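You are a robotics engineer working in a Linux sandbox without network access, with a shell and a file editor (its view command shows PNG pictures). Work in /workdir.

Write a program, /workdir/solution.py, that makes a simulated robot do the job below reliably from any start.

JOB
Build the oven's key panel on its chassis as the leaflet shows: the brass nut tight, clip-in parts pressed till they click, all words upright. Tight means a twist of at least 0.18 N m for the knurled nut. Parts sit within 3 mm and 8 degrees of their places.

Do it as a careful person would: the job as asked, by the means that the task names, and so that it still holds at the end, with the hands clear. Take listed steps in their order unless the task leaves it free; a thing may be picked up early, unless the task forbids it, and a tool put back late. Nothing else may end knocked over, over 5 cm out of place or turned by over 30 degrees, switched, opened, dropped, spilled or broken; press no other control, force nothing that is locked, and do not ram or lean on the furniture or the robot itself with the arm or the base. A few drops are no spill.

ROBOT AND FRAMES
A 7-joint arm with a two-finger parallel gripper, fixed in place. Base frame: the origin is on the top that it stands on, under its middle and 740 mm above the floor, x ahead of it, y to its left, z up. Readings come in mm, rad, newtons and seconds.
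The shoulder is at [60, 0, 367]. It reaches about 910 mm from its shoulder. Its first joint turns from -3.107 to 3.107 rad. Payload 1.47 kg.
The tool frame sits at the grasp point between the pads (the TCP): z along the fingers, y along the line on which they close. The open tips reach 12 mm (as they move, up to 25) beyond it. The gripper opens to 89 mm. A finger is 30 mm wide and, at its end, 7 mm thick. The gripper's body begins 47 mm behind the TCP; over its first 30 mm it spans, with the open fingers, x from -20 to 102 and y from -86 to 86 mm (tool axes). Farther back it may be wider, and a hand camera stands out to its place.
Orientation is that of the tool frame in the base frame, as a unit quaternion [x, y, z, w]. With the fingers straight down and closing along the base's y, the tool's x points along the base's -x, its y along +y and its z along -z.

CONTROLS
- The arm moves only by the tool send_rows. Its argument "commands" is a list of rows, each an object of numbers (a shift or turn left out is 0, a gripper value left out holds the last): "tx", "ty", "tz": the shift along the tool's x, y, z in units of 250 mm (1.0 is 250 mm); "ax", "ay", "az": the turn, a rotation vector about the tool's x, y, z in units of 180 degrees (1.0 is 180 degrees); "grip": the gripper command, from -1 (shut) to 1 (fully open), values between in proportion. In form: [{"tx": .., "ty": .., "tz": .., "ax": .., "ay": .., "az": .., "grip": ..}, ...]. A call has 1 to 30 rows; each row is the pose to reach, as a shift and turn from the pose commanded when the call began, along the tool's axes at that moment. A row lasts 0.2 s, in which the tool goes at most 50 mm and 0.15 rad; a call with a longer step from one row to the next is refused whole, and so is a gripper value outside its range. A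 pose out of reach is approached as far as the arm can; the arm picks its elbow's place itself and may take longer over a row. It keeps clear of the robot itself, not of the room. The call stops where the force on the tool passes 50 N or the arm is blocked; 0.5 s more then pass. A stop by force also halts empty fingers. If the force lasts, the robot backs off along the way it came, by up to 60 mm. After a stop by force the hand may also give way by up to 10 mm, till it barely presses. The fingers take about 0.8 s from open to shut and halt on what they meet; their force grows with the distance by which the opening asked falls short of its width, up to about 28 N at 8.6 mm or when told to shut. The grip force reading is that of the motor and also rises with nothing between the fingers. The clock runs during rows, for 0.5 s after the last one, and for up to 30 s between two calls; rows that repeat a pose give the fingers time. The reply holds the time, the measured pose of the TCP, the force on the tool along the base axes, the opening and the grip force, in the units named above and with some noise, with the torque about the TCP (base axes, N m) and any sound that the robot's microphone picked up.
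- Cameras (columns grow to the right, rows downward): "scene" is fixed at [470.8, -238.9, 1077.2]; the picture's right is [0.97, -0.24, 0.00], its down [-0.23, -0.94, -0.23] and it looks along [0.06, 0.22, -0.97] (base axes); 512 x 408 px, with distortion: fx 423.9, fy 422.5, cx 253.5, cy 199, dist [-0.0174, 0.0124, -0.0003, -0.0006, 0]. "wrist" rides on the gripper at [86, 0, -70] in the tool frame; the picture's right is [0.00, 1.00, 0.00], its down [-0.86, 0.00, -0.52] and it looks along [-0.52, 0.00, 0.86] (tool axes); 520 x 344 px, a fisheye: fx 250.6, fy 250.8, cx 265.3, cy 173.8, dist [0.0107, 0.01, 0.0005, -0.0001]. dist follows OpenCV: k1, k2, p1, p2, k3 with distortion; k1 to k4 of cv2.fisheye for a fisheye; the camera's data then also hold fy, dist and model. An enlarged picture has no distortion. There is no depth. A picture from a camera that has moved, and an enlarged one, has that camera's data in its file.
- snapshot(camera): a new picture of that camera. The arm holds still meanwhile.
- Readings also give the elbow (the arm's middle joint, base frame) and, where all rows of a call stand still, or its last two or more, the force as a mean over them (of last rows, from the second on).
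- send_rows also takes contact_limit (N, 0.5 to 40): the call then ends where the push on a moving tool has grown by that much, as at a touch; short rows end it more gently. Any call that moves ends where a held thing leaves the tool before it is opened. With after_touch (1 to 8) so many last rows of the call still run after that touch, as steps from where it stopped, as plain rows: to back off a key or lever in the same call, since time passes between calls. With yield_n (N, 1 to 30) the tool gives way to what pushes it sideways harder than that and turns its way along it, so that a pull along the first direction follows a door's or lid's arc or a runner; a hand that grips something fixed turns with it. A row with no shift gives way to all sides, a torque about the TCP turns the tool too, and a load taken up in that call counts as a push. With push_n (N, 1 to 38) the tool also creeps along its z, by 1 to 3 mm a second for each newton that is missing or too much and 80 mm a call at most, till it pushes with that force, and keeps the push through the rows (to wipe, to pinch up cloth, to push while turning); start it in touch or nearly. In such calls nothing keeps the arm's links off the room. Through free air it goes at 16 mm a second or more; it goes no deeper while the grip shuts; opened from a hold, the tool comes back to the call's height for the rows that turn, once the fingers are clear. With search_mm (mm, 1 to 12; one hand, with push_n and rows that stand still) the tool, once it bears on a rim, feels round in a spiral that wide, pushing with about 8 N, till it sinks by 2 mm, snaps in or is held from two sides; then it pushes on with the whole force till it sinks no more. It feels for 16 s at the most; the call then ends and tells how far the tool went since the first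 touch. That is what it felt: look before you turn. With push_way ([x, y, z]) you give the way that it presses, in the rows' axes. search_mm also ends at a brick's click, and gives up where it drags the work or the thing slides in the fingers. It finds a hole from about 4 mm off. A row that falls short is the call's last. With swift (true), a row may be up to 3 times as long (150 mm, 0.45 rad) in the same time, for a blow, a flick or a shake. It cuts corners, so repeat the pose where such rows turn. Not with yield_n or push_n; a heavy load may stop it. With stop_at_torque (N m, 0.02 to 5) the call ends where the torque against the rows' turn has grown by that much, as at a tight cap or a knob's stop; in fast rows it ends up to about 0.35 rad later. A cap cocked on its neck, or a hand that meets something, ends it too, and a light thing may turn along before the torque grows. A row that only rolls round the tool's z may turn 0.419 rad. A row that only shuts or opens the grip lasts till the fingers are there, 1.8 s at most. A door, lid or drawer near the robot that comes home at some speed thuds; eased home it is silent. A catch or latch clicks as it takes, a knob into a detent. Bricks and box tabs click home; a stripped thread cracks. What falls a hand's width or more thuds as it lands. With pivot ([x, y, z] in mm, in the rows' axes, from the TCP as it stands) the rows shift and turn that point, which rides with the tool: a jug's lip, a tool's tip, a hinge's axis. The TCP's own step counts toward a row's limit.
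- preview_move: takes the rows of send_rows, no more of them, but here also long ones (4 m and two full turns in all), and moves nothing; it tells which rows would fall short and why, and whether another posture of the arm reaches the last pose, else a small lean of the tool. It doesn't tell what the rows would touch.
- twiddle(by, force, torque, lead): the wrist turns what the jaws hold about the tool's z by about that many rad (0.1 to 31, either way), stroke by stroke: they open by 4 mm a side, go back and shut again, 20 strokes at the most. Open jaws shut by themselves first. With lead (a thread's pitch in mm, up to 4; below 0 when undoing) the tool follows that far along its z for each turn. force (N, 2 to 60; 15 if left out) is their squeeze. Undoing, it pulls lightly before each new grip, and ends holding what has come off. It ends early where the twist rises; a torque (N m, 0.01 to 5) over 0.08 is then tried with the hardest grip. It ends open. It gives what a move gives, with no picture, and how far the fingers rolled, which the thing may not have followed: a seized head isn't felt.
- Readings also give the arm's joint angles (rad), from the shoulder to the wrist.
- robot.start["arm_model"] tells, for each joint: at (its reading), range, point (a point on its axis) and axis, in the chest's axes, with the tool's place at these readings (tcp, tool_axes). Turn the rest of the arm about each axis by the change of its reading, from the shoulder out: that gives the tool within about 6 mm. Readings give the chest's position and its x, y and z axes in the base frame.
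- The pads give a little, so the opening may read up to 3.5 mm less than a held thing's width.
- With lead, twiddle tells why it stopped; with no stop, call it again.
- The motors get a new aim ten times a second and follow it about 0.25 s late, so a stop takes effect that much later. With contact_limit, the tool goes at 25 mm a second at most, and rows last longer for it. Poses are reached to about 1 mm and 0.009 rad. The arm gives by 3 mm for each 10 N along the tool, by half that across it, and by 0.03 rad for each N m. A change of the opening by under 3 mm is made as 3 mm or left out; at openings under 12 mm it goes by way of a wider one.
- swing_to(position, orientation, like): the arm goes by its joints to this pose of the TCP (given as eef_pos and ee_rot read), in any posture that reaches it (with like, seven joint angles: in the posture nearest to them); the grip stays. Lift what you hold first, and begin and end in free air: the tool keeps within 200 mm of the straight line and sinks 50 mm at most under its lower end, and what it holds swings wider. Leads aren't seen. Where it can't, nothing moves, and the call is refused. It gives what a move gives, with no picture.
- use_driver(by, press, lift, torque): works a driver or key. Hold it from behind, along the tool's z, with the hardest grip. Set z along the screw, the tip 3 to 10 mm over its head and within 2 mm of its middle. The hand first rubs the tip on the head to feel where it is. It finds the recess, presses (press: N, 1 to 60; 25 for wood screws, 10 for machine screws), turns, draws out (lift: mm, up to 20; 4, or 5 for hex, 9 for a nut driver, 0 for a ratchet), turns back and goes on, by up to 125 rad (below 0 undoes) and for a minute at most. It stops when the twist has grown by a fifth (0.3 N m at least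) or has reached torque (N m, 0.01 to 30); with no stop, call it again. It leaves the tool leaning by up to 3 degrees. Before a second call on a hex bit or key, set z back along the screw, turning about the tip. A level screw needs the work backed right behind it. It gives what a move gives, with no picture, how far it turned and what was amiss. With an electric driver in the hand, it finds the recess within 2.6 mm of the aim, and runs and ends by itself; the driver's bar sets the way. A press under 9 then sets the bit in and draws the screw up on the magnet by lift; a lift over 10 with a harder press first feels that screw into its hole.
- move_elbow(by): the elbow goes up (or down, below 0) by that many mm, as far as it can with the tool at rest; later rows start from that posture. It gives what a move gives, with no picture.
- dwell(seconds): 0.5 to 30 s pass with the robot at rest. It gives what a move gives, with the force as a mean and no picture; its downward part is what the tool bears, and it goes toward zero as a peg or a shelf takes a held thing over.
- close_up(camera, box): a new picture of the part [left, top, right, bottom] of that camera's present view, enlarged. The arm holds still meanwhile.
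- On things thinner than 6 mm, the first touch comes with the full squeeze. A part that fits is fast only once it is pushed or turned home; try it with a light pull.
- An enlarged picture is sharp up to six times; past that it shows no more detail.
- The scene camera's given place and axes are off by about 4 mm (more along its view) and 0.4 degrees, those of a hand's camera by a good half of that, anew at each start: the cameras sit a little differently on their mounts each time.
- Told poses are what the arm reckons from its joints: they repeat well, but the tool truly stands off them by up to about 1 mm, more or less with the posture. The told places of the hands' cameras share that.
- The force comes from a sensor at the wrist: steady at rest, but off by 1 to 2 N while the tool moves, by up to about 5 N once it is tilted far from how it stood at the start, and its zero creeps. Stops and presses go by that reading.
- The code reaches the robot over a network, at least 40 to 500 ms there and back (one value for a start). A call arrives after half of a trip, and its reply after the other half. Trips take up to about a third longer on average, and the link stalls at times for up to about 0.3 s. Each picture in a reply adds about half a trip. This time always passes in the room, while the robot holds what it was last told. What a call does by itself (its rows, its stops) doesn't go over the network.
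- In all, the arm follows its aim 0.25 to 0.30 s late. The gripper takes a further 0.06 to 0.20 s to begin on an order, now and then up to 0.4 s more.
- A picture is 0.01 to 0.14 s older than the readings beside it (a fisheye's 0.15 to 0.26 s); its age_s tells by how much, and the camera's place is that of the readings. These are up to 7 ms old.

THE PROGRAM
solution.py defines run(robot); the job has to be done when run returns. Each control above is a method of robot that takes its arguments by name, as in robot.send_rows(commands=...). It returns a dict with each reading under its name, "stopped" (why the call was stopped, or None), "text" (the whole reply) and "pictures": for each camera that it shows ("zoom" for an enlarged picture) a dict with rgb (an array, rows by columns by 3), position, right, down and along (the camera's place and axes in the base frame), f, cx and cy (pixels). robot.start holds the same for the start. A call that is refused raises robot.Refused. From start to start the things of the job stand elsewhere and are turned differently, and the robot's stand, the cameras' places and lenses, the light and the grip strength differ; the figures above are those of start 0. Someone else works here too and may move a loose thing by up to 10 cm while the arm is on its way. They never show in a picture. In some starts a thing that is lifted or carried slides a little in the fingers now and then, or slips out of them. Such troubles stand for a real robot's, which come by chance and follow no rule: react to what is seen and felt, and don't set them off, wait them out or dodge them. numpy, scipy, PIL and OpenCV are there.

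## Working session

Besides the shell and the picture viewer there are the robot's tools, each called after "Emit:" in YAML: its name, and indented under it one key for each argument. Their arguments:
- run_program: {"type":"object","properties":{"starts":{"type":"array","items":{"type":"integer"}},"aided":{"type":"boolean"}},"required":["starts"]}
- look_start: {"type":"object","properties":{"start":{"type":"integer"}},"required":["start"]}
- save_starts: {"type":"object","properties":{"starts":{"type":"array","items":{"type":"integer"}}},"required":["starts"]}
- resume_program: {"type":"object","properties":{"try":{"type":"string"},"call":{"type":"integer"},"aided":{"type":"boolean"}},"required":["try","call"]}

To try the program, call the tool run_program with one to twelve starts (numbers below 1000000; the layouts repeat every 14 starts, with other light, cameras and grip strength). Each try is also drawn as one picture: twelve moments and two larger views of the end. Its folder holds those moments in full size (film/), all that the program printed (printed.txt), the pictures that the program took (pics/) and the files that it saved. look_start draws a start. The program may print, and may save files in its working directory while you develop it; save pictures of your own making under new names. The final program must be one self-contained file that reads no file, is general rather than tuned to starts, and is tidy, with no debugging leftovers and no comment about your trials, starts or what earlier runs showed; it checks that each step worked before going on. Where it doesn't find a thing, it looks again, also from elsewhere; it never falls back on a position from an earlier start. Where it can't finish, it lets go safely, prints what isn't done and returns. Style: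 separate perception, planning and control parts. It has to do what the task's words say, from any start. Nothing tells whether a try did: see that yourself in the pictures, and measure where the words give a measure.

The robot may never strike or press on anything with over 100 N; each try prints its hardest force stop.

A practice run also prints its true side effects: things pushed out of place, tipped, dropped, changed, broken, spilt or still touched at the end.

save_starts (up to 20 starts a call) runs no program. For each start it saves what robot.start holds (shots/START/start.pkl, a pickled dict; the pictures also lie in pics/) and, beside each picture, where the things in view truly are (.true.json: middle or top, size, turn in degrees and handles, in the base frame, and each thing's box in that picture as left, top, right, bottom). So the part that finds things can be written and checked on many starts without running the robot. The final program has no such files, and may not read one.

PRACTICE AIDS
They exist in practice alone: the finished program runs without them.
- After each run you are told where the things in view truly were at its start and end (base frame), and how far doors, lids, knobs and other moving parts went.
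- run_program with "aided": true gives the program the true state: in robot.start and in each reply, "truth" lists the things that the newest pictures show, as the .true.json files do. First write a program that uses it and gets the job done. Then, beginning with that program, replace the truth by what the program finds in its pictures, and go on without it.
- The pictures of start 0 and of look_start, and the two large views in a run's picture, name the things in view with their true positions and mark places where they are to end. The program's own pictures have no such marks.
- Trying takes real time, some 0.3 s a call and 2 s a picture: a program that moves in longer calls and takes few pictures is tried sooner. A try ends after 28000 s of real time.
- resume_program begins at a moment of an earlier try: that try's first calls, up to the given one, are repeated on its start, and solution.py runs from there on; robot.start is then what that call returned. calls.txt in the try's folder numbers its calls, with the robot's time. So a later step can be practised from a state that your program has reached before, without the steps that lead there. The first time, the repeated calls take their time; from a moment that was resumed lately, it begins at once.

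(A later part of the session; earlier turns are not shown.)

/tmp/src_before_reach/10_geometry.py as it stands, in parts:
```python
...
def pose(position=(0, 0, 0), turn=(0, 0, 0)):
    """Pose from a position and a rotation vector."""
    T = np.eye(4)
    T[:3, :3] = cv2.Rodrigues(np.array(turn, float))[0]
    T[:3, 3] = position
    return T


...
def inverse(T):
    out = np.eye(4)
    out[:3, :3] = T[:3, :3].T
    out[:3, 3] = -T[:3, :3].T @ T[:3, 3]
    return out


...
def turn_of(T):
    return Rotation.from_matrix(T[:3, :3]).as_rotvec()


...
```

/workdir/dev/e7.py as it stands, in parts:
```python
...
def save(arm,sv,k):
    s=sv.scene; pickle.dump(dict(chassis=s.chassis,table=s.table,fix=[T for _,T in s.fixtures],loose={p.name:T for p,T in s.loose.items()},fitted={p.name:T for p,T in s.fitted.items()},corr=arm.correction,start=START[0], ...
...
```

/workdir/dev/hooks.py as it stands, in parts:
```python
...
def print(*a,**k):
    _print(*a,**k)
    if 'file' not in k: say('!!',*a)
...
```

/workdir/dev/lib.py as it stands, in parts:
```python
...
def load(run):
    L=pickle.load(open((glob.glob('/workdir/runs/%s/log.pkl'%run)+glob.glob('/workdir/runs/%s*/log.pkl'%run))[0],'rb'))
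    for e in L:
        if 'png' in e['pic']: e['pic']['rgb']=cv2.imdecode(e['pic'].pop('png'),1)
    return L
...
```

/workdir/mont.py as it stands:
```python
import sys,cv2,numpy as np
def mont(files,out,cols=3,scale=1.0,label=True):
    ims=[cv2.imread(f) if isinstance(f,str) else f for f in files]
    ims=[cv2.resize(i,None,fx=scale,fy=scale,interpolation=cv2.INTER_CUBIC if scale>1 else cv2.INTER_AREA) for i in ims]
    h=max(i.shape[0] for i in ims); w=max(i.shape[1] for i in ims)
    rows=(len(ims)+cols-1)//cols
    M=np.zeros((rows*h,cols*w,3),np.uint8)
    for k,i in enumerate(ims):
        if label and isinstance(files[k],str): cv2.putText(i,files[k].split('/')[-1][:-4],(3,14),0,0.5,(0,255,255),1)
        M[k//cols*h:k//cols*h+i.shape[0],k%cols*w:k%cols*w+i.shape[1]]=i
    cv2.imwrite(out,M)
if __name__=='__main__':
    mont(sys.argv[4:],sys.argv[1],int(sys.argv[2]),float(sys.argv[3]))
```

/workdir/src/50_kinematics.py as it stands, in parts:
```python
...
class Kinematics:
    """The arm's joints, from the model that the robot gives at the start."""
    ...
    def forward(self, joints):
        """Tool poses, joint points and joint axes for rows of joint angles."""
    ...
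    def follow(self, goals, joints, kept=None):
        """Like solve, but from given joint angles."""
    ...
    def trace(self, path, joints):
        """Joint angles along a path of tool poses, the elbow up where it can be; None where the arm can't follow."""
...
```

Emit:
run_program:
  starts: [1,3,9]

```text
start 1: the program ran to its end; ended at 372 s after 189 calls; force stops 0; side effects: none; picture: runs/031_start1/film.png
truly, at the start (base frame, mm): scale ring middle [690.0, 50.0, 4.0], turned -49.0 degrees; coil spring middle [497.0, -34.0, 7.0], turned 55.0 degrees; coil spring middle [358.0, 26.0, 7.0], turned 109.0 degrees; display board middle [350.0, 145.0, 8.0], turned -58.0 degrees; display cover middle [148.0, 371.0, 10.0], turned 85.0 degrees; switch board middle [185.0, 196.0, 6.0], turned -120.0 degrees; key frame middle [261.0, 29.0, 9.0], turned -175.0 degrees; thaw key cap middle [630.0, 275.0, 8.0], turned 90.0 degrees; power key cap middle [412.0, -74.0, 8.0], turned -112.0 degrees; timer key cap middle [599.0, 107.0, 8.0], turned -108.0 degrees; minus key cap middle [688.0, -18.0, 8.0], turned 156.0 degrees; plate key cap middle [539.0, 98.0, 8.0], turned -33.0 degrees; plus key cap middle [740.0, 288.0, 8.0], turned -169.0 degrees; round beeper middle [248.0, 175.0, 7.0], turned -82.0 degrees; knurled nut middle [788.0, 257.0, 5.0], turned 88.0 degrees; timer knob middle [783.0, 73.0, 11.0], turned 60.0 degrees
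truly, at the end (base frame, mm): scale ring middle [690.0, 50.0, 4.0], turned -49.0 degrees; display board middle [350.0, 145.0, 8.0], turned -58.0 degrees; display cover middle [148.0, 371.0, 10.0], turned 85.0 degrees; switch board middle [185.0, 196.0, 6.0], turned -120.0 degrees; key frame middle [261.0, 29.0, 9.0], turned -175.0 degrees; thaw key cap middle [630.0, 275.0, 8.0], turned 90.0 degrees; timer key cap middle [599.0, 107.0, 8.0], turned -108.0 degrees; plate key cap middle [539.0, 98.0, 8.0], turned -33.0 degrees; plus key cap middle [740.0, 288.0, 8.0], turned -169.0 degrees; round beeper middle [248.0, 175.0, 7.0], turned -82.0 degrees; knurled nut middle [788.0, 257.0, 5.0], turned 88.0 degrees; timer knob middle [783.0, 73.0, 11.0], turned 60.0 degrees; stop key cap middle [627.0, 60.0, 9.0], turned 124.0 degrees; start key cap middle [651.0, 217.0, 9.0], turned -90.0 degrees

start 3: the program ran to its end; ended at 380 s after 211 calls; force stops 0; side effects: none; picture: runs/031_start3/film.png
truly, at the start (base frame, mm): scale ring middle [636.0, 56.0, 4.0], turned -14.0 degrees; coil spring middle [330.0, 130.0, 7.0], turned -94.0 degrees; coil spring middle [528.0, 102.0, 7.0], turned -89.0 degrees; display board middle [167.0, -26.0, 8.0], turned -180.0 degrees; display cover middle [157.0, 258.0, 10.0], turned -77.0 degrees; switch board middle [162.0, 120.0, 6.0], turned -134.0 degrees; key frame middle [277.0, 253.0, 9.0], turned -63.0 degrees; thaw key cap middle [352.0, 198.0, 8.0], turned 34.0 degrees; power key cap middle [735.0, 52.0, 8.0], turned 42.0 degrees; timer key cap middle [605.0, 211.0, 8.0], turned -92.0 degrees; minus key cap middle [681.0, 183.0, 8.0], turned 17.0 degrees; plate key cap middle [438.0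, 308.0, 8.0], turned -106.0 degrees; plus key cap middle [747.0, 160.0, 8.0], turned 15.0 degrees; round beeper middle [234.0, -45.0, 7.0], turned -156.0 degrees; knurled nut middle [754.0, 274.0, 5.0], turned -170.0 degrees; timer knob middle [574.0, -55.0, 11.0], turned -117.0 degrees
truly, at the end (base frame, mm): display board middle [167.0, -26.0, 8.0], turned -180.0 degrees; display cover middle [157.0, 258.0, 10.0], turned -77.0 degrees; switch board middle [162.0, 120.0, 6.0], turned -134.0 degrees; key frame middle [277.0, 253.0, 9.0], turned -63.0 degrees; power key cap middle [735.0, 52.0, 8.0], turned 42.0 degrees; timer key cap middle [605.0, 211.0, 8.0], turned -92.0 degrees; minus key cap middle [681.0, 183.0, 8.0], turned 17.0 degrees; plate key cap middle [438.0, 308.0, 8.0], turned -106.0 degrees; plus key cap middle [747.0, 160.0, 8.0], turned 15.0 degrees; round beeper middle [234.0, -45.0, 7.0], turned -156.0 degrees; knurled nut middle [754.0, 274.0, 5.0], turned -170.0 degrees; timer knob middle [574.0, -55.0, 11.0], turned -117.0 degrees; stop key cap middle [790.0, -17.0, 9.0], turned -142.0 degrees; start key cap middle [458.0, -73.0, 9.0], turned -78.0 degrees; open button middle [358.0, 24.0, 9.0], turned -97.0 degrees

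start 9: the program ran to its end; ended at 388 s after 217 calls; force stops 0; side effects: none; picture: runs/031_start9/film.png
truly, at the start (base frame, mm): scale ring middle [742.0, 180.0, 4.0], turned 160.0 degrees; coil spring middle [214.0, 212.0, 7.0], turned -117.0 degrees; coil spring middle [294.0, 61.0, 7.0], turned 71.0 degrees; display board middle [380.0, 216.0, 8.0], turned -18.0 degrees; display cover middle [242.0, 291.0, 10.0], turned 14.0 degrees; switch board middle [413.0, 124.0, 6.0], turned 55.0 degrees; key frame middle [285.0, 162.0, 9.0], turned -99.0 degrees; thaw key cap middle [774.0, -23.0, 8.0], turned 48.0 degrees; power key cap middle [436.0, -42.0, 8.0], turned -42.0 degrees; timer key cap middle [568.0, -47.0, 8.0], turned -71.0 degrees; minus key cap middle [813.0, 27.0, 8.0], turned 88.0 degrees; plate key cap middle [772.0, 301.0, 8.0], turned 168.0 degrees; plus key cap middle [726.0, -9.0, 8.0], turned -169.0 degrees; round beeper middle [489.0, 269.0, 7.0], turned 169.0 degrees; knurled nut middle [821.0, 167.0, 5.0], turned -43.0 degrees; timer knob middle [741.0, 55.0, 11.0], turned -76.0 degrees
truly, at the end (base frame, mm): scale ring middle [742.0, 180.0, 4.0], turned 160.0 degrees; display board middle [380.0, 216.0, 8.0], turned -18.0 degrees; display cover middle [242.0, 291.0, 10.0], turned 14.0 degrees; switch board middle [413.0, 124.0, 6.0], turned 55.0 degrees; key frame middle [285.0, 162.0, 9.0], turned -99.0 degrees; thaw key cap middle [774.0, -23.0, 8.0], turned 48.0 degrees; power key cap middle [436.0, -42.0, 8.0], turned -42.0 degrees; timer key cap middle [568.0, -47.0, 8.0], turned -71.0 degrees; minus key cap middle [813.0, 27.0, 8.0], turned 88.0 degrees; plate key cap middle [772.0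, 301.0, 8.0], turned 168.0 degrees; plus key cap middle [726.0, -9.0, 8.0], turned -169.0 degrees; round beeper middle [489.0, 269.0, 7.0], turned 169.0 degrees; knurled nut middle [821.0, 167.0, 5.0], turned -43.0 degrees; timer knob middle [741.0, 55.0, 11.0], turned -76.0 degrees; stop key cap middle [663.0, 228.0, 9.0], turned -13.0 degrees; start key cap middle [659.0, 78.0, 9.0], turned 89.0 degrees
```

```bash
cd /workdir && export OMP_NUM_THREADS=1; tail -32 runs/031_start1/trace.txt | cut -c1-300 | tail -30; cat > dev/t53.py <<'EOF'
exec(open('/workdir/dev/lib.py').read())
SETS=[]
for f in sorted(glob.glob('/workdir/runs/031_*/data.pkl')):
    D,_,start=pickle.load(open(f,'rb')); kin=Kinematics(start)
    for d in D: SETS.append((kin,d))
if __name__=='__main__':
  for kin,d in SETS[:16]:
    print('pitch %.0f chunk %d n %d'%(np.degrees(d['pitch']),d['chunk'],len(d['path'])))
    A=kin.trace(d['path'],d['rec'][0][1])
    for k,j,ok in d['rec']: print('   ',k,j,'' if ok else 'STOP',A[k-1] if k and A is not None else '')
EOF
python3 dev/t53.py
```

```text
171 send_rows experiment t=338.5 p=[802.8, -135.8, 190.2] F=[-0.2, 0.8, 0.3] T=[-0.07, -0.02, -0.08] o=30.0 g=0 
172 swing_to  experiment/swing t=340.4 p=[663.1, -131.1, 190.6] F=[-0.2, 0.7, 0.0] T=[-0.05, -0.04, -0.07] o=30.0 g=0 
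173 swing_to  experiment/swing t=341.6 p=[663.2, -131.7, 129.7] F=[-0.1, 0.7, 0.5] T=[-0.07, 0.02, -0.09] o=30.0 g=0 
174 send_rows experiment t=343.0 p=[733.4, -133.7, 130.0] F=[-0.1, 0.4, 0.6] T=[-0.03, 0.02, -0.03] o=30.0 g=0 
175 send_rows experiment t=344.4 p=[803.1, -135.1, 129.3] F=[-0.5, 1.0, 0.1] T=[-0.09, -0.08, -0.11] o=30.0 g=0 
176 send_rows experiment t=345.9 p=[803.4, -135.3, 251.3] F=[-0.2, 0.2, 0.2] T=[-0.02, -0.02, -0.02] o=30.0 g=0 
177 swing_to  experiment/swing t=348.3 p=[402.9, -47.2, 190.8] F=[-0.4, 0.0, 0.0] T=[0.0, -0.04, 0.01] o=30.0 g=0 
178 swing_to  experiment/swing t=349.7 p=[403.7, -47.5, 129.6] F=[-0.4, -0.1, 0.2] T=[-0.01, -0.02, 0.01] o=30.0 g=0 
179 send_rows experiment t=352.1 p=[513.1, -201.8, 129.4] F=[-0.2, -0.8, -0.4] T=[0.11, -0.01, 0.02] o=30.0 g=0 
180 send_rows experiment t=353.6 p=[512.5, -201.4, 250.8] F=[-0.6, -0.3, 0.0] T=[0.0, -0.05, -0.05] o=30.0 g=0 
181 swing_to  experiment/swing t=357.5 p=[381.6, -185.6, 190.6] F=[0.0, 0.2, 0.3] T=[-0.02, 0.01, -0.02] o=30.0 g=0 
182 swing_to  experiment/swing t=359.6 p=[382.2, -185.8, 130.6] F=[-0.2, 0.5, 0.4] T=[-0.07, -0.01, -0.04] o=30.0 g=0 
183 send_rows experiment t=362.5 p=[532.0, -371.0, 130.0] F=[-0.1, 0.7, 0.2] T=[-0.06, -0.02, -0.03] o=30.0 g=0 
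184 send_rows experiment t=363.9 p=[530.4, -371.2, 249.8] F=[-0.1, 0.7, 0.1] T=[-0.07, -0.02, -0.05] o=30.0 g=0 
185 swing_to  experiment/swing t=367.4 p=[730.1, -146.8, 189.9] F=[0.2, 0.8, 0.3] T=[-0.05, 0.03, -0.11] o=30.0 g=0 
186 swing_to  experiment/swing t=368.6 p=[730.5, -146.6, 130.7] F=[0.0, 0.9, 1.4] T=[0.0, 0.1, -0.09] o=30.0 g=0 
187 send_rows experiment t=369.9 p=[760.5, -92.6, 130.3] F=[0.3, 1.1, 0.7] T=[-0.06, 0.09, -0.14] o=30.0 g=0 
time: 371.5
eef_pos: [761.0, -93.2, 130.9]
ee_rot: [0.861, -0.084, 0.499, 0.049]
wrist_force: [-0.1, 0.6, 0.8]
ft_torque: [-0.02, 0.06, -0.06]
opening: 30.0
grasp_force: 0.1
joint angles: [-0.29, 0.826, 0.176, 1.63, -2.902, 0.372, 2.819]
elbow: [302.1, -63.0, 528.1]
out of reach, approached as far as the arm can: row 1
chest position: [0.0, 0.2, 367.2]
chest axes: [[1.0, 0.0, 0.0], [0.0, 1.0, 0.0], [0.0, 0.0, 1.0]]
every row is in reach
pitch 25 chunk 30 n 8
    0 [-0.48 -0.09  0.01  2.86 -1.44  0.3   2.15]  
    8 [-0.65  0.37  0.06  2.34 -1.26 -0.02  1.18]  [-0.59  0.37  0.    2.35 -1.23 -0.04  1.15]
pitch 25 chunk 3 n 8
    0 [-0.48 -0.08  0.01  2.86 -1.44  0.3   2.14]  
    3 [-0.51  0.1  -0.02  2.65 -1.59  0.18  1.98]  [-0.54  0.1   0.    2.65 -1.61  0.18  2.  ]
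    6 [-0.54  0.27 -0.05  2.44 -1.58  0.04  1.68]  [-0.58  0.27  0.    2.44 -1.58  0.05  1.68]
    8 [-0.67  0.37  0.08  2.34 -1.24 -0.02  1.15]  [-0.59  0.37  0.    2.35 -1.23 -0.04  1.15]
pitch 25 chunk 30 n 12
    0 [-0.35  1.01  0.02  1.2   0.43  0.62 -0.98]  
    12 [-0.07  0.69 -0.5   1.98  0.66  0.17 -0.12]  [-0.67  0.59  0.    1.98 -0.65  0.18  0.88]
pitch 45 chunk 3 n 3
    0 [-0.12  0.96  0.01  1.39 -1.66 -0.07  1.58]  
    3 [-0.66  1.2   0.74  1.46 -1.19  0.09  0.24]  [-0.67  1.2   0.75  1.46 -1.19  0.1   0.23]
pitch 45 chunk 3 n 10
    0 [-0.09  0.45 -0.02  2.15 -0.58  1.2   2.72]  
    3 [-0.07  0.36 -0.04  2.31 -0.86  1.02  2.62]  [-0.09  0.37 -0.01  2.31 -0.87  1.03  2.63]
    6 [-0.08  0.28 -0.09  2.45 -1.25  0.81  2.57]  [-0.16  0.28 -0.    2.45 -1.26  0.83  2.58]
    9 [-0.14  0.23 -0.17  2.54 -1.77  0.59  2.62]  [-0.31  0.23 -0.    2.54 -1.78  0.63  2.61]
    10 [-0.17  0.23 -0.2   2.54 -1.98  0.53  2.66]  [-0.37  0.22 -0.    2.54 -1.98  0.56  2.64]
pitch 0 chunk 30 n 14
    0 [ 0.28 -0.07 -0.69  2.79 -0.11  0.41  1.09]  
    14 [-0.24  0.8  -0.33  1.51  0.3   0.89 -0.38]  [-0.47  0.76 -0.03  1.53  0.03  0.85 -0.22]
pitch 0 chunk 3 n 14
    0 [ 0.28 -0.07 -0.68  2.79 -0.1   0.41  1.07]  
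    3 [ 0.24  0.16 -0.64  2.56  0.22  0.46  0.56]  [-0.06  0.13 -0.35  2.57  0.1   0.45  0.66]
    6 [ 0.1   0.34 -0.53  2.31  0.33  0.56  0.23]  [-0.26  0.29 -0.18  2.33  0.1   0.53  0.4 ]
    9 [-0.03  0.5  -0.45  2.05  0.34  0.67 -0.02]  [-0.38  0.45 -0.09  2.06  0.07  0.63  0.17]
    12 [-0.15  0.67 -0.37  1.75  0.32  0.79 -0.24]  [-0.44  0.63 -0.05  1.76  0.04  0.75 -0.06]
    14 [-0.24  0.79 -0.33  1.52  0.3   0.89 -0.37]  [-0.47  0.76 -0.03  1.53  0.03  0.85 -0.22]
pitch 45 chunk 3 n 9
    0 [-0.6   1.17  0.01  1.12  0.73  0.1  -0.81]  
    3 [-0.62  0.96  0.13  1.53  0.85 -0.2  -0.84]  [-0.5   0.98  0.01  1.39  1.49 -0.11 -1.38]
    6 [-0.67  0.84  0.26  1.83  0.91 -0.47 -0.75]  [-0.11  0.9  -0.47  1.58  2.37 -0.01 -1.83]
    9 [-0.7   0.76  0.36  2.06  0.98 -0.69 -0.62]  [ 0.2   0.88 -0.74  1.82  2.67  0.   -1.84]
pitch 25 chunk 3 n 21
    0 [-0.22  1.13 -0.    1.02 -0.12  0.56  0.25]  
    3 [-0.09  0.88 -0.14  1.49 -0.14  0.38  0.5 ]  [-0.2   0.87 -0.    1.48 -0.36  0.4   0.64]
    6 [ 0.11  0.72 -0.3   1.81 -0.16  0.27  0.75]  [-0.18  0.7  -0.    1.77 -0.64  0.35  1.07]
    9 [ 0.35  0.6  -0.49  2.06 -0.18  0.23  0.99]  [-0.15  0.55 -0.    2.   -0.85  0.37  1.46]
    12 [ 0.63  0.51 -0.69  2.28 -0.22  0.23  1.24]  [-0.09  0.41 -0.    2.2  -0.95  0.42  1.76]
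    15 [ 0.95  0.44 -0.91  2.45 -0.26  0.27  1.49]  [-0.01  0.28 -0.    2.38 -0.97  0.48  2.  ]
    18 [ 1.27  0.35 -1.13  2.6  -0.33  0.36  1.77]  [ 0.09  0.16 -0.    2.54 -0.92  0.55  2.2 ]
    21 [ 1.71  0.26 -1.44  2.73 -0.38  0.47  2.06]  [ 0.21  0.04 -0.    2.68 -0.81  0.62  2.37]
pitch 25 chunk 3 n 14
    0 [-1.06  0.88  0.65  1.67 -1.14  0.47  0.85]  
    3 [-1.04  0.9   0.71  1.71 -1.13  0.44  0.66]  [-0.73  0.76  0.33  1.77 -0.6   0.25  0.36]
    6 [-1.01  0.96  0.81  1.7  -1.13  0.47  0.46]  [-0.45  0.73  0.17  1.79  0.01  0.21 -0.29]
    9 [-0.95  1.04  0.89  1.64 -1.07  0.52  0.2 ]  [-0.26  0.75  0.09  1.72  0.37  0.29 -0.73]
    12 [-0.87  1.16  0.98  1.53 -1.03  0.62 -0.06]  [-0.14  0.8   0.04  1.59  0.49  0.42 -0.98]
    14 [-0.78  1.22  1.02  1.43 -0.99  0.69 -0.24]  [-0.08  0.86  0.03  1.48  0.51  0.52 -1.09]
pitch 45 chunk 30 n 12
    0 [-0.42  0.1  -0.01  2.72  1.66  0.7  -2.68]  
    12 [-0.27  0.64  0.03  1.86  2.04  0.25 -2.32]  [-0.25  0.64 -0.    1.87  2.03  0.27 -2.29]
pitch 45 chunk 3 n 12
    0 [-0.41  0.1  -0.02  2.72  1.66  0.71 -2.68]  
    3 [-0.38  0.23  0.    2.54  1.79  0.63 -2.61]  [-0.37  0.22 -0.01  2.54  1.8   0.63 -2.61]
    6 [-0.34  0.35  0.01  2.35  1.9   0.53 -2.52]  [-0.32  0.35 -0.01  2.35  1.91  0.53 -2.53]
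    9 [-0.29  0.49  0.01  2.13  1.99  0.41 -2.43]  [-0.28  0.49 -0.    2.13  2.    0.41 -2.43]
    12 [-0.27  0.64  0.03  1.86  2.01  0.26 -2.29]  [-0.25  0.64 -0.    1.87  2.03  0.27 -2.29]
pitch 0 chunk 30 n 19
    0 [-0.37  0.74 -0.    1.56  0.    0.84  0.29]  
    19 [-0.86  0.41  0.49  2.2  -0.34  0.6  -1.9 ]  [-0.37  0.36 -0.    2.21 -0.    0.57 -2.14]
pitch 60 chunk 30 n 18
    0 [ 0.65  1.31 -1.12  2.07  0.05  0.17  1.58]  
    18 [-0.11  1.62 -1.01  0.55 -0.9  -0.97  1.51]  [-0.31  1.45 -0.06  0.67 -1.69 -0.71  1.32]
pitch 60 chunk 3 n 15
    0 [-0.    0.47  0.04  2.29 -2.58  0.71  2.89]  
    3 [-0.08  0.52 -0.01  2.2  -2.53  0.67  2.86]  [-0.1   0.51  0.02  2.2  -2.52  0.68  2.85]
    6 [-0.14  0.58 -0.05  2.08 -2.42  0.63  2.8 ]  [-0.19  0.58  0.01  2.09 -2.42  0.65  2.78]
    9 [-0.16  0.67 -0.13  1.93 -2.27  0.58  2.73]  [-0.28  0.66  0.01  1.94 -2.28  0.63  2.67]
    12 [-0.23  0.78 -0.15  1.75 -2.08  0.54  2.59]  [-0.36  0.76  0.    1.76 -2.11  0.61  2.53]
    15 [-0.31  0.9  -0.16  1.54 -1.83  0.53  2.38]  [-0.43  0.89  0.    1.55 -1.89  0.62  2.35]
pitch 53 chunk 30 n 4
    0 [ 0.09  1.23 -0.63  1.38  1.49 -0.13 -0.56]  
    4 [ 0.44  1.29 -1.01  1.68  2.38  0.18 -1.2 ]  [ 0.43  1.28 -1.    1.68  2.39  0.18 -1.21]
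```

```bash
cd /workdir && export OMP_NUM_THREADS=1; cat > dev/t54.py <<'EOF'
__name__='x'
exec(open('/workdir/dev/t53.py').read())
from scipy.optimize import least_squares
# short segments, started from the measured joints
SEG=[]
for kin,d in SETS:
    for (k0,j0,ok0),(k1,j1,ok1) in zip(d['rec'],d['rec'][1:]):
        if ok1 and k1-k0<=5: SEG.append((kin,j0,d['path'][k0:k1],j1,d))
def jac(kin,j):
    tools,points,axes=kin.forward(j)
    return tools,np.concatenate([np.cross(axes,tools[:,None,:3,3]-points),300*axes],2)
def run(kin,j,path,w=np.ones(7),sub=3,bias=None):
    j=j[None].copy(); here=kin.forward(j)[0][0]
    for goal in path:
        ch=inverse(here)@goal
        for s in range(1,sub+1):
            g=here@pose(ch[:3,3]*s/sub,turn_of(ch)*s/sub)
            for it in range(2):
                t,S=jac(kin,j); turn=Rotation.from_matrix(g[:3,:3]@t[0,:3,:3].T).as_rotvec(); miss=np.r_[g[:3,3]-t[0,:3,3],300*turn]
                J=S[0].T*w; P=np.linalg.pinv(J); step=P@miss
                if bias is not None and it==0: step+=(np.eye(7)-P@J)@bias(j[0])/sub
                j[0]+=w*step
        here=goal
    return j[0]
def null(kin,j):
    n=np.linalg.svd(jac(kin,j[None])[1][0].T)[2][-1]; return n*np.sign(n[2])
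if len(sys.argv)<2:
    rows=[]
    for kin,j0,path,j1,d in SEG:
        j=run(kin,j0,path); n=null(kin,j1); e=j1-j; rows.append((e@n/len(path),np.linalg.norm(e-n*(e@n)),*j1,*n))
    rows=np.array(rows); print(len(rows),'null err per row: pct',np.percentile(np.abs(rows[:,0]),[25,50,75,90,97,100]))
    for r in rows[np.argsort(-np.abs(rows[:,0]))][:25]: print('%.3f %.3f'%tuple(r[:2]),r[2:9],r[9:])
    np.save('/tmp/rows.npy',rows)
EOF
python3 dev/t54.py
```

```text
256 null err per row: pct [0.   0.   0.01 0.01 0.03 0.81]
0.813 1.429 [-0.92  0.77  0.08  2.64 -0.81 -1.18 -0.28] [-0.65  0.02  0.58  0.07  0.03  0.3  -0.38]
-0.083 0.010 [-1.38  0.98  0.55  1.63 -2.67 -0.78  1.07] [-0.29  0.17  0.5  -0.06 -0.62  0.12  0.48]
-0.076 0.024 [-0.01  0.78 -0.19  1.67  2.5   0.29 -2.48] [-0.51 -0.05  0.58 -0.09  0.19 -0.21 -0.55]
-0.055 0.006 [ 0.49  1.48 -1.31  2.04 -0.61 -0.46  2.05] [-0.04 -0.25  0.26  0.11  0.54  0.12 -0.74]
0.050 0.012 [-0.29  0.26  0.03  2.46  1.59  0.07 -1.74] [-0.69  0.01  0.71 -0.   -0.07 -0.16 -0.01]
-0.039 0.041 [-0.1   0.77  0.08  1.65  1.96  0.13 -2.17] [-0.53  0.05  0.67 -0.1   0.02 -0.33 -0.38]
0.039 0.005 [-0.46  0.21  0.24  2.52  1.48  0.11 -1.83] [-0.69  0.03  0.7   0.01 -0.11 -0.13  0.04]
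-0.029 0.008 [-0.35  0.34  0.06  2.23 -0.53  0.74 -0.86] [-0.65  0.02  0.66 -0.03 -0.29  0.1   0.2 ]
0.025 0.005 [ 0.3   0.28 -0.61  2.37  0.41  0.91  0.17] [-0.66 -0.13  0.66  0.02 -0.26 -0.08  0.2 ]
0.025 0.009 [-1.31  0.96  0.69  1.74 -2.61 -0.46  1.28] [-0.16  0.13  0.33 -0.09 -0.68  0.08  0.6 ]
-0.019 0.007 [ 0.59  1.26 -1.09  1.82  0.62  0.39  0.96] [-0.16 -0.32  0.23  0.08 -0.74 -0.2   0.47]
-0.019 0.010 [ 0.36  1.28 -0.95  1.59  2.28  0.12 -1.13] [-0.26 -0.3   0.35 -0.16  0.32 -0.29 -0.71]
-0.019 0.002 [-1.38  0.98  0.61  1.66 -2.69 -0.7   1.15] [-0.26  0.17  0.46 -0.06 -0.64  0.1   0.51]
-0.018 0.006 [ 1.03  1.33 -1.12  1.8   0.35  0.43  1.33] [-0.15 -0.32  0.2   0.05 -0.76 -0.12  0.5 ]
-0.018 0.007 [-1.03  1.47  1.23  1.71  0.49 -0.56 -1.74] [-0.09  0.3   0.39 -0.1   0.38 -0.13 -0.76]
0.018 0.009 [ 0.02  0.87 -0.06  1.55 -1.52  0.62  2.15] [-0.49 -0.02  0.68 -0.01 -0.4   0.35  0.02]
-0.017 0.011 [-1.19  0.95  0.7   1.77 -2.45 -0.23  1.35] [-0.    0.04  0.12 -0.13 -0.69  0.    0.7 ]
0.016 0.018 [-0.18  0.57 -0.02  2.49  0.49 -0.7  -0.04] [-0.54  0.01  0.61 -0.06  0.31 -0.12 -0.47]
0.015 0.004 [-0.08  0.73 -0.07  1.74 -1.52  0.42  2.07] [-0.55 -0.02  0.69 -0.01 -0.34  0.34  0.02]
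0.014 0.011 [ 1.27  0.35 -1.13  2.6  -0.33  0.36  1.77] [-0.38 -0.25  0.27 -0.04 -0.68  0.09  0.5 ]
-0.014 0.003 [-0.16  0.67 -0.13  1.93 -2.27  0.58  2.73] [-0.61 -0.06  0.67  0.06 -0.03  0.27 -0.31]
0.014 0.003 [-0.58  1.05  0.6   1.43 -1.86  0.32  1.46] [-0.43  0.24  0.68  0.06 -0.3   0.4  -0.21]
0.014 0.007 [-1.56  0.52  0.63  2.24  0.87  0.66 -2.31] [-0.57  0.19  0.59  0.05 -0.41 -0.25  0.25]
-0.013 0.018 [-1.85  0.15  1.13  2.65 -0.32  0.45  0.12] [-0.58  0.21  0.51 -0.03 -0.48  0.07  0.35]
0.013 0.008 [-0.46  0.3   0.05  2.51  1.71  0.82 -2.72] [-0.69  0.01  0.7  -0.01 -0.07 -0.18 -0.03]
```

```bash
cd /workdir && export OMP_NUM_THREADS=1; cat > dev/t55.py <<'EOF'
import sys; sys.argv=['x','q']
exec(open('/workdir/dev/t54.py').read())
rows=np.load('/tmp/rows.npy'); rows=rows[np.abs(rows[:,0])<0.035]; e=rows[:,0]; J=rows[:,2:9]; N=rows[:,9:]
for name,X in (('j3',(N*J)[:,[2]]),('all',N*J),('all+c',np.c_[N*J,N]),('135',(N*J)[:,[0,2,4]])):
    c=np.linalg.lstsq(X,e,rcond=None)[0]; print(name,(c*100),'std %.4f -> %.4f'%(e.std(),(e-X@c).std()))
def tr(kin,path,j,decay):
    for g in path: j=kin.follow(g[None],(j*(1,1,decay,1,1,1,1))[None])[0][0]
    return j
for decay in (1,0.99,0.98,0.97,0.95):
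    out=[]
    for kin,d in SETS:
        k,j1,ok=d['rec'][-1]
        if not ok: continue
        j=tr(kin,d['path'][:k],d['rec'][0][1],decay); c=kin.forward(np.array([j,j1]))[1]
        out.append((np.linalg.norm(c[0,3]-c[1,3]),np.linalg.norm(c[0,5]-c[1,5]),abs(j[6]-j1[6]),d['chunk']))
    out=np.array(out); print(decay,len(out),np.percentile(out[:,0],[50,75,90,97,100]),np.percentile(out[:,1],[50,90,100]),np.percentile(out[:,2],[50,90,97,100]), np.percentile(out[out[:,3]==30,0],[50,90,100]))
out=[]
for kin,d in SETS:
    k,j1,ok=d['rec'][-1]; A=kin.trace(d['path'][:k],d['rec'][0][1])
    if not ok: print('stop',np.degrees(d['pitch']).round(),k,len(d['path']),j1,tr(kin,d['path'][:k],d['rec'][0][1],1))
    elif A is not None: c=kin.forward(np.array([A[-1],j1]))[1]; out.append(np.linalg.norm(c[0,3]-c[1,3]))
print('old',np.percentile(out,[50,75,90,97,100]))
EOF
python3 dev/t55.py
```

```text
j3 [-0.47] std 0.0066 -> 0.0065
all [-0.14  0.96 -0.81  0.46 -0.02 -0.42 -0.22] std 0.0066 -> 0.0062
all+c [-0.31  0.26 -1.18 -4.9   0.34 -0.37 -0.13 -0.39  1.54 -0.32 12.27 -0.19 -0.57 -0.4 ] std 0.0066 -> 0.0060
135 [-0.02 -0.36 -0.24] std 0.0066 -> 0.0064
1 105 [  2.44   4.17   8.1   14.64 378.85] [ 1.34  2.9  68.18] [0.01 0.04 0.11 0.92] [ 2.56  5.95 24.44]
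0.99 105 [  2.34   4.39   7.7   19.7  377.56] [ 1.31  2.8  66.95] [0.01 0.03 0.11 0.9 ] [ 2.57  7.96 24.69]
0.98 105 [  2.5    5.25  10.06  25.71 376.25] [ 1.46  3.96 65.71] [0.01 0.04 0.14 0.88] [ 2.12  8.21 26.85]
0.97 105 [  2.83   6.8   14.37  29.92 374.91] [ 1.6   4.94 64.45] [0.01 0.06 0.15 0.86] [ 2.83  9.39 35.75]
0.95 105 [  3.61   9.78  21.64  45.1  372.11] [ 1.63  7.17 61.9 ] [0.01 0.08 0.15 0.83] [ 2.81 19.56 49.85]
old [ 14.16  51.96 144.38 213.52 286.54]
```

```bash
cd /workdir && cat src/50_kinematics.py && cat mk.sh && ls dev && wc -l src/*.py
```

```text
# =============================================================================
# Planning: what the arm reaches, what the hand would meet, and how to take a part
# =============================================================================

class Kinematics:
    """The arm's joints, from the model that the robot gives at the start."""

    # Joint angles to start from, the joint that keeps its angle, and how near to the robot and how far it is of use.
    # The first posture has the elbow up. Two turn the wrist outward, which lets the hand come close to the robot's
    # stand, two swing the elbow aside, and the last stretches the arm out with a straight wrist.
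    POSTURES = [((0, 0.4, 0, 2.0, 0, 0.8, 0), 2, (0, 1000)),
                ((0, 0.4, 0, 2.9, 2.5, 0.1, 0), 4, (0, 330)), ((0, 0.4, 0, 2.9, -2.5, 0.1, 0), 4, (0, 330)),
                ((0, 0.4, 0.7, 2.0, 0, 0.8, 0), 2, (0, 760)), ((0, 0.4, -0.7, 2.0, 0, 0.8, 0), 2, (0, 760)),
                ((0, 1.3, 0, 1.1, 0, 0.0, 0), 4, (760, 1000))]

    def __init__(self, start):
        model = start["arm_model"]
        chest = pose(start["chest position"])
        chest[:3, :3] = np.transpose(start["chest axes"])
        self.zero, self.limits = np.array(model["at"]), np.array(model["range"])
        self.points, self.axes = apply(chest, model["point"]), unit(model["axis"]) @ chest[:3, :3].T
        self.tool = pose(apply(chest, model["tcp"]))
        self.tool[:3, :3] = chest[:3, :3] @ Rotation.from_matrix(np.transpose(model["tool_axes"])).as_matrix()

    def forward(self, joints):
        """Tool poses, joint points and joint axes for rows of joint angles."""
        T = np.tile(np.eye(4), (len(joints), 1, 1))
        points, axes = [], []
        for point, axis, angle in zip(self.points, self.axes, (joints - self.zero).T):
            points.append(T[:, :3, :3] @ point + T[:, :3, 3])
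            axes.append(T[:, :3, :3] @ axis)
            step = np.tile(np.eye(4), (len(joints), 1, 1))
            step[:, :3, :3] = Rotation.from_rotvec(angle[:, None] * axis).as_matrix()
            step[:, :3, 3] = point - step[:, :3, :3] @ point
            T = T @ step
        return T @ self.tool, np.stack(points, 1), np.stack(axes, 1)

    def solve(self, goals, posture=0):
        """Joint angles for tool poses in one of the postures, and whether each is reached with something to spare."""
        goals = np.reshape(goals, (-1, 4, 4))
        wrist = goals[:, :3, 3] - 200 * goals[:, :3, 2] - self.points[0]
        seed, kept, _ = self.POSTURES[posture]
        joints = np.tile(np.array(seed, float), (len(goals), 1))
        azimuth = np.arctan2(wrist[:, 1], wrist[:, 0])
        joints[:, 0] = azimuth - 0.7 * joints[:, 2]
        joints[:, 6] = wrap(azimuth - joints[:, 4] - np.arctan2(goals[:, 1, 1], goals[:, 0, 1]) + np.pi / 2)
        joints, within = self.follow(goals, joints, kept)
        return joints, within & (np.abs(joints[:, 1] - seed[1]) < (0.6 if kept == 4 else 1.6))

    def follow(self, goals, joints, kept=None):
        """Like solve, but from given joint angles."""
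        joints, free = joints.copy(), np.arange(7) != kept
        for _ in range(30):
            tools, points, axes = self.forward(joints)
            turn = Rotation.from_matrix(goals[:, :3, :3] @ tools[:, :3, :3].transpose(0, 2, 1)).as_rotvec()
            miss = np.c_[goals[:, :3, 3] - tools[:, :3, 3], 300 * turn]
            if np.abs(miss).max() < 0.05:
                break
            slopes = np.concatenate([np.cross(axes, tools[:, None, :3, 3] - points), 300 * axes], 2)[:, free]
            damped = slopes @ slopes.transpose(0, 2, 1) + 100 * np.eye(free.sum())
            step = np.linalg.solve(damped, slopes @ miss[..., None])[..., 0]
            joints[:, free] += step / np.maximum(np.abs(step).max(1, keepdims=True) / 0.5, 1)
        joints[:, 6] = wrap(joints[:, 6])
        shoulder, elbow, wrist = points[:, 1], points[:, 3], points[:, 5]
        length = lambda v: np.linalg.norm(v, axis=1)
        spare = length(elbow - shoulder) + length(wrist - elbow) - length(wrist - shoulder)
        within = ((joints > self.limits[:, 0] + 0.08) & (joints < self.limits[:, 1] - 0.08)).all(1)
        return joints, within & (length(miss) < 1.0) & (spare > 5)

    def trace(self, path, joints):
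        """Joint angles along a path of tool poses, the elbow up where it can be; None where the arm can't follow."""
        rows = [joints]
        for goal in path:
            for seed, kept in ((rows[-1] * (1, 1, 0.8, 1, 1, 1, 1), 2), (rows[-1], None)):
                (angles,), (within,) = self.follow(goal[None], seed[None], kept)
                if within and np.abs(angles - rows[-1]).max() < 0.6:
                    rows.append(angles)
                    break
            else:
                return None
        return np.array(rows[1:])
#!/bin/bash
# mk.sh            -> clean solution.py
# mk.sh hooks      -> with tracing
# mk.sh EXPERIMENT -> with tracing and dev/EXPERIMENT.py (defines experiment(robot))
cd /workdir
if [ -z "$1" ]; then cat src/*.py > solution.py
elif [ "$1" = hooks ]; then cat src/*.py dev/hooks.py > solution.py
else cat src/*.py dev/hooks.py dev/$1.py > solution.py; fi
python3 -m py_compile solution.py
38_old.py
base.py
ch.pkl
cmp.py
e1.py
e10.py
e11.py
e12.py
e13.py
e14.py
e15.py
e2.py
e3.py
e4.py
e5.py
e6.py
e7.py
e8.py
e9.py
ed.py
faces.pkl
hooks.py
hunts.pkl
hunts_a.pkl
lib.py
m_ch.py
m_p.py
mkhunts.py
rect.py
resume.py
scenes.pkl
sounds.py
src_014
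src_018
sum.sh
t1.py
t10.py
t11.py
t12.py
t13.py
t14.py
t15.py
t16.py
t17.py
t18.py
t19.py
t2.py
t20.py
t21.py
t22.py
t23.py
t24.py
t25.py
t26.py
t27.py
t28.py
t29.py
t3.py
t30.py
t31.py
t32.py
t33.py
t34.py
t35.py
t36.py
t37.py
t38.py
t39.py
t4.py
t40.py
t41.py
t42.py
t43.py
t44.py
t45.py
t46.py
t47.py
t48.py
t49.py
t5.py
t50.py
t51.py
t52.py
t53.py
t54.py
t55.py
t6.py
t7.py
t8.py
t9.py
    15 src/00_head.py
   261 src/10_geometry.py
   297 src/20_product.py
   102 src/30_view.py
   119 src/32_fit.py
   205 src/34_find.py
    36 src/36_track.py
   157 src/38_fallen.py
    53 src/39_scene.py
    83 src/50_kinematics.py
   404 src/52_plan.py
   151 src/70_arm.py
   168 src/72_survey.py
   358 src/74_fit.py
  2409 total
```

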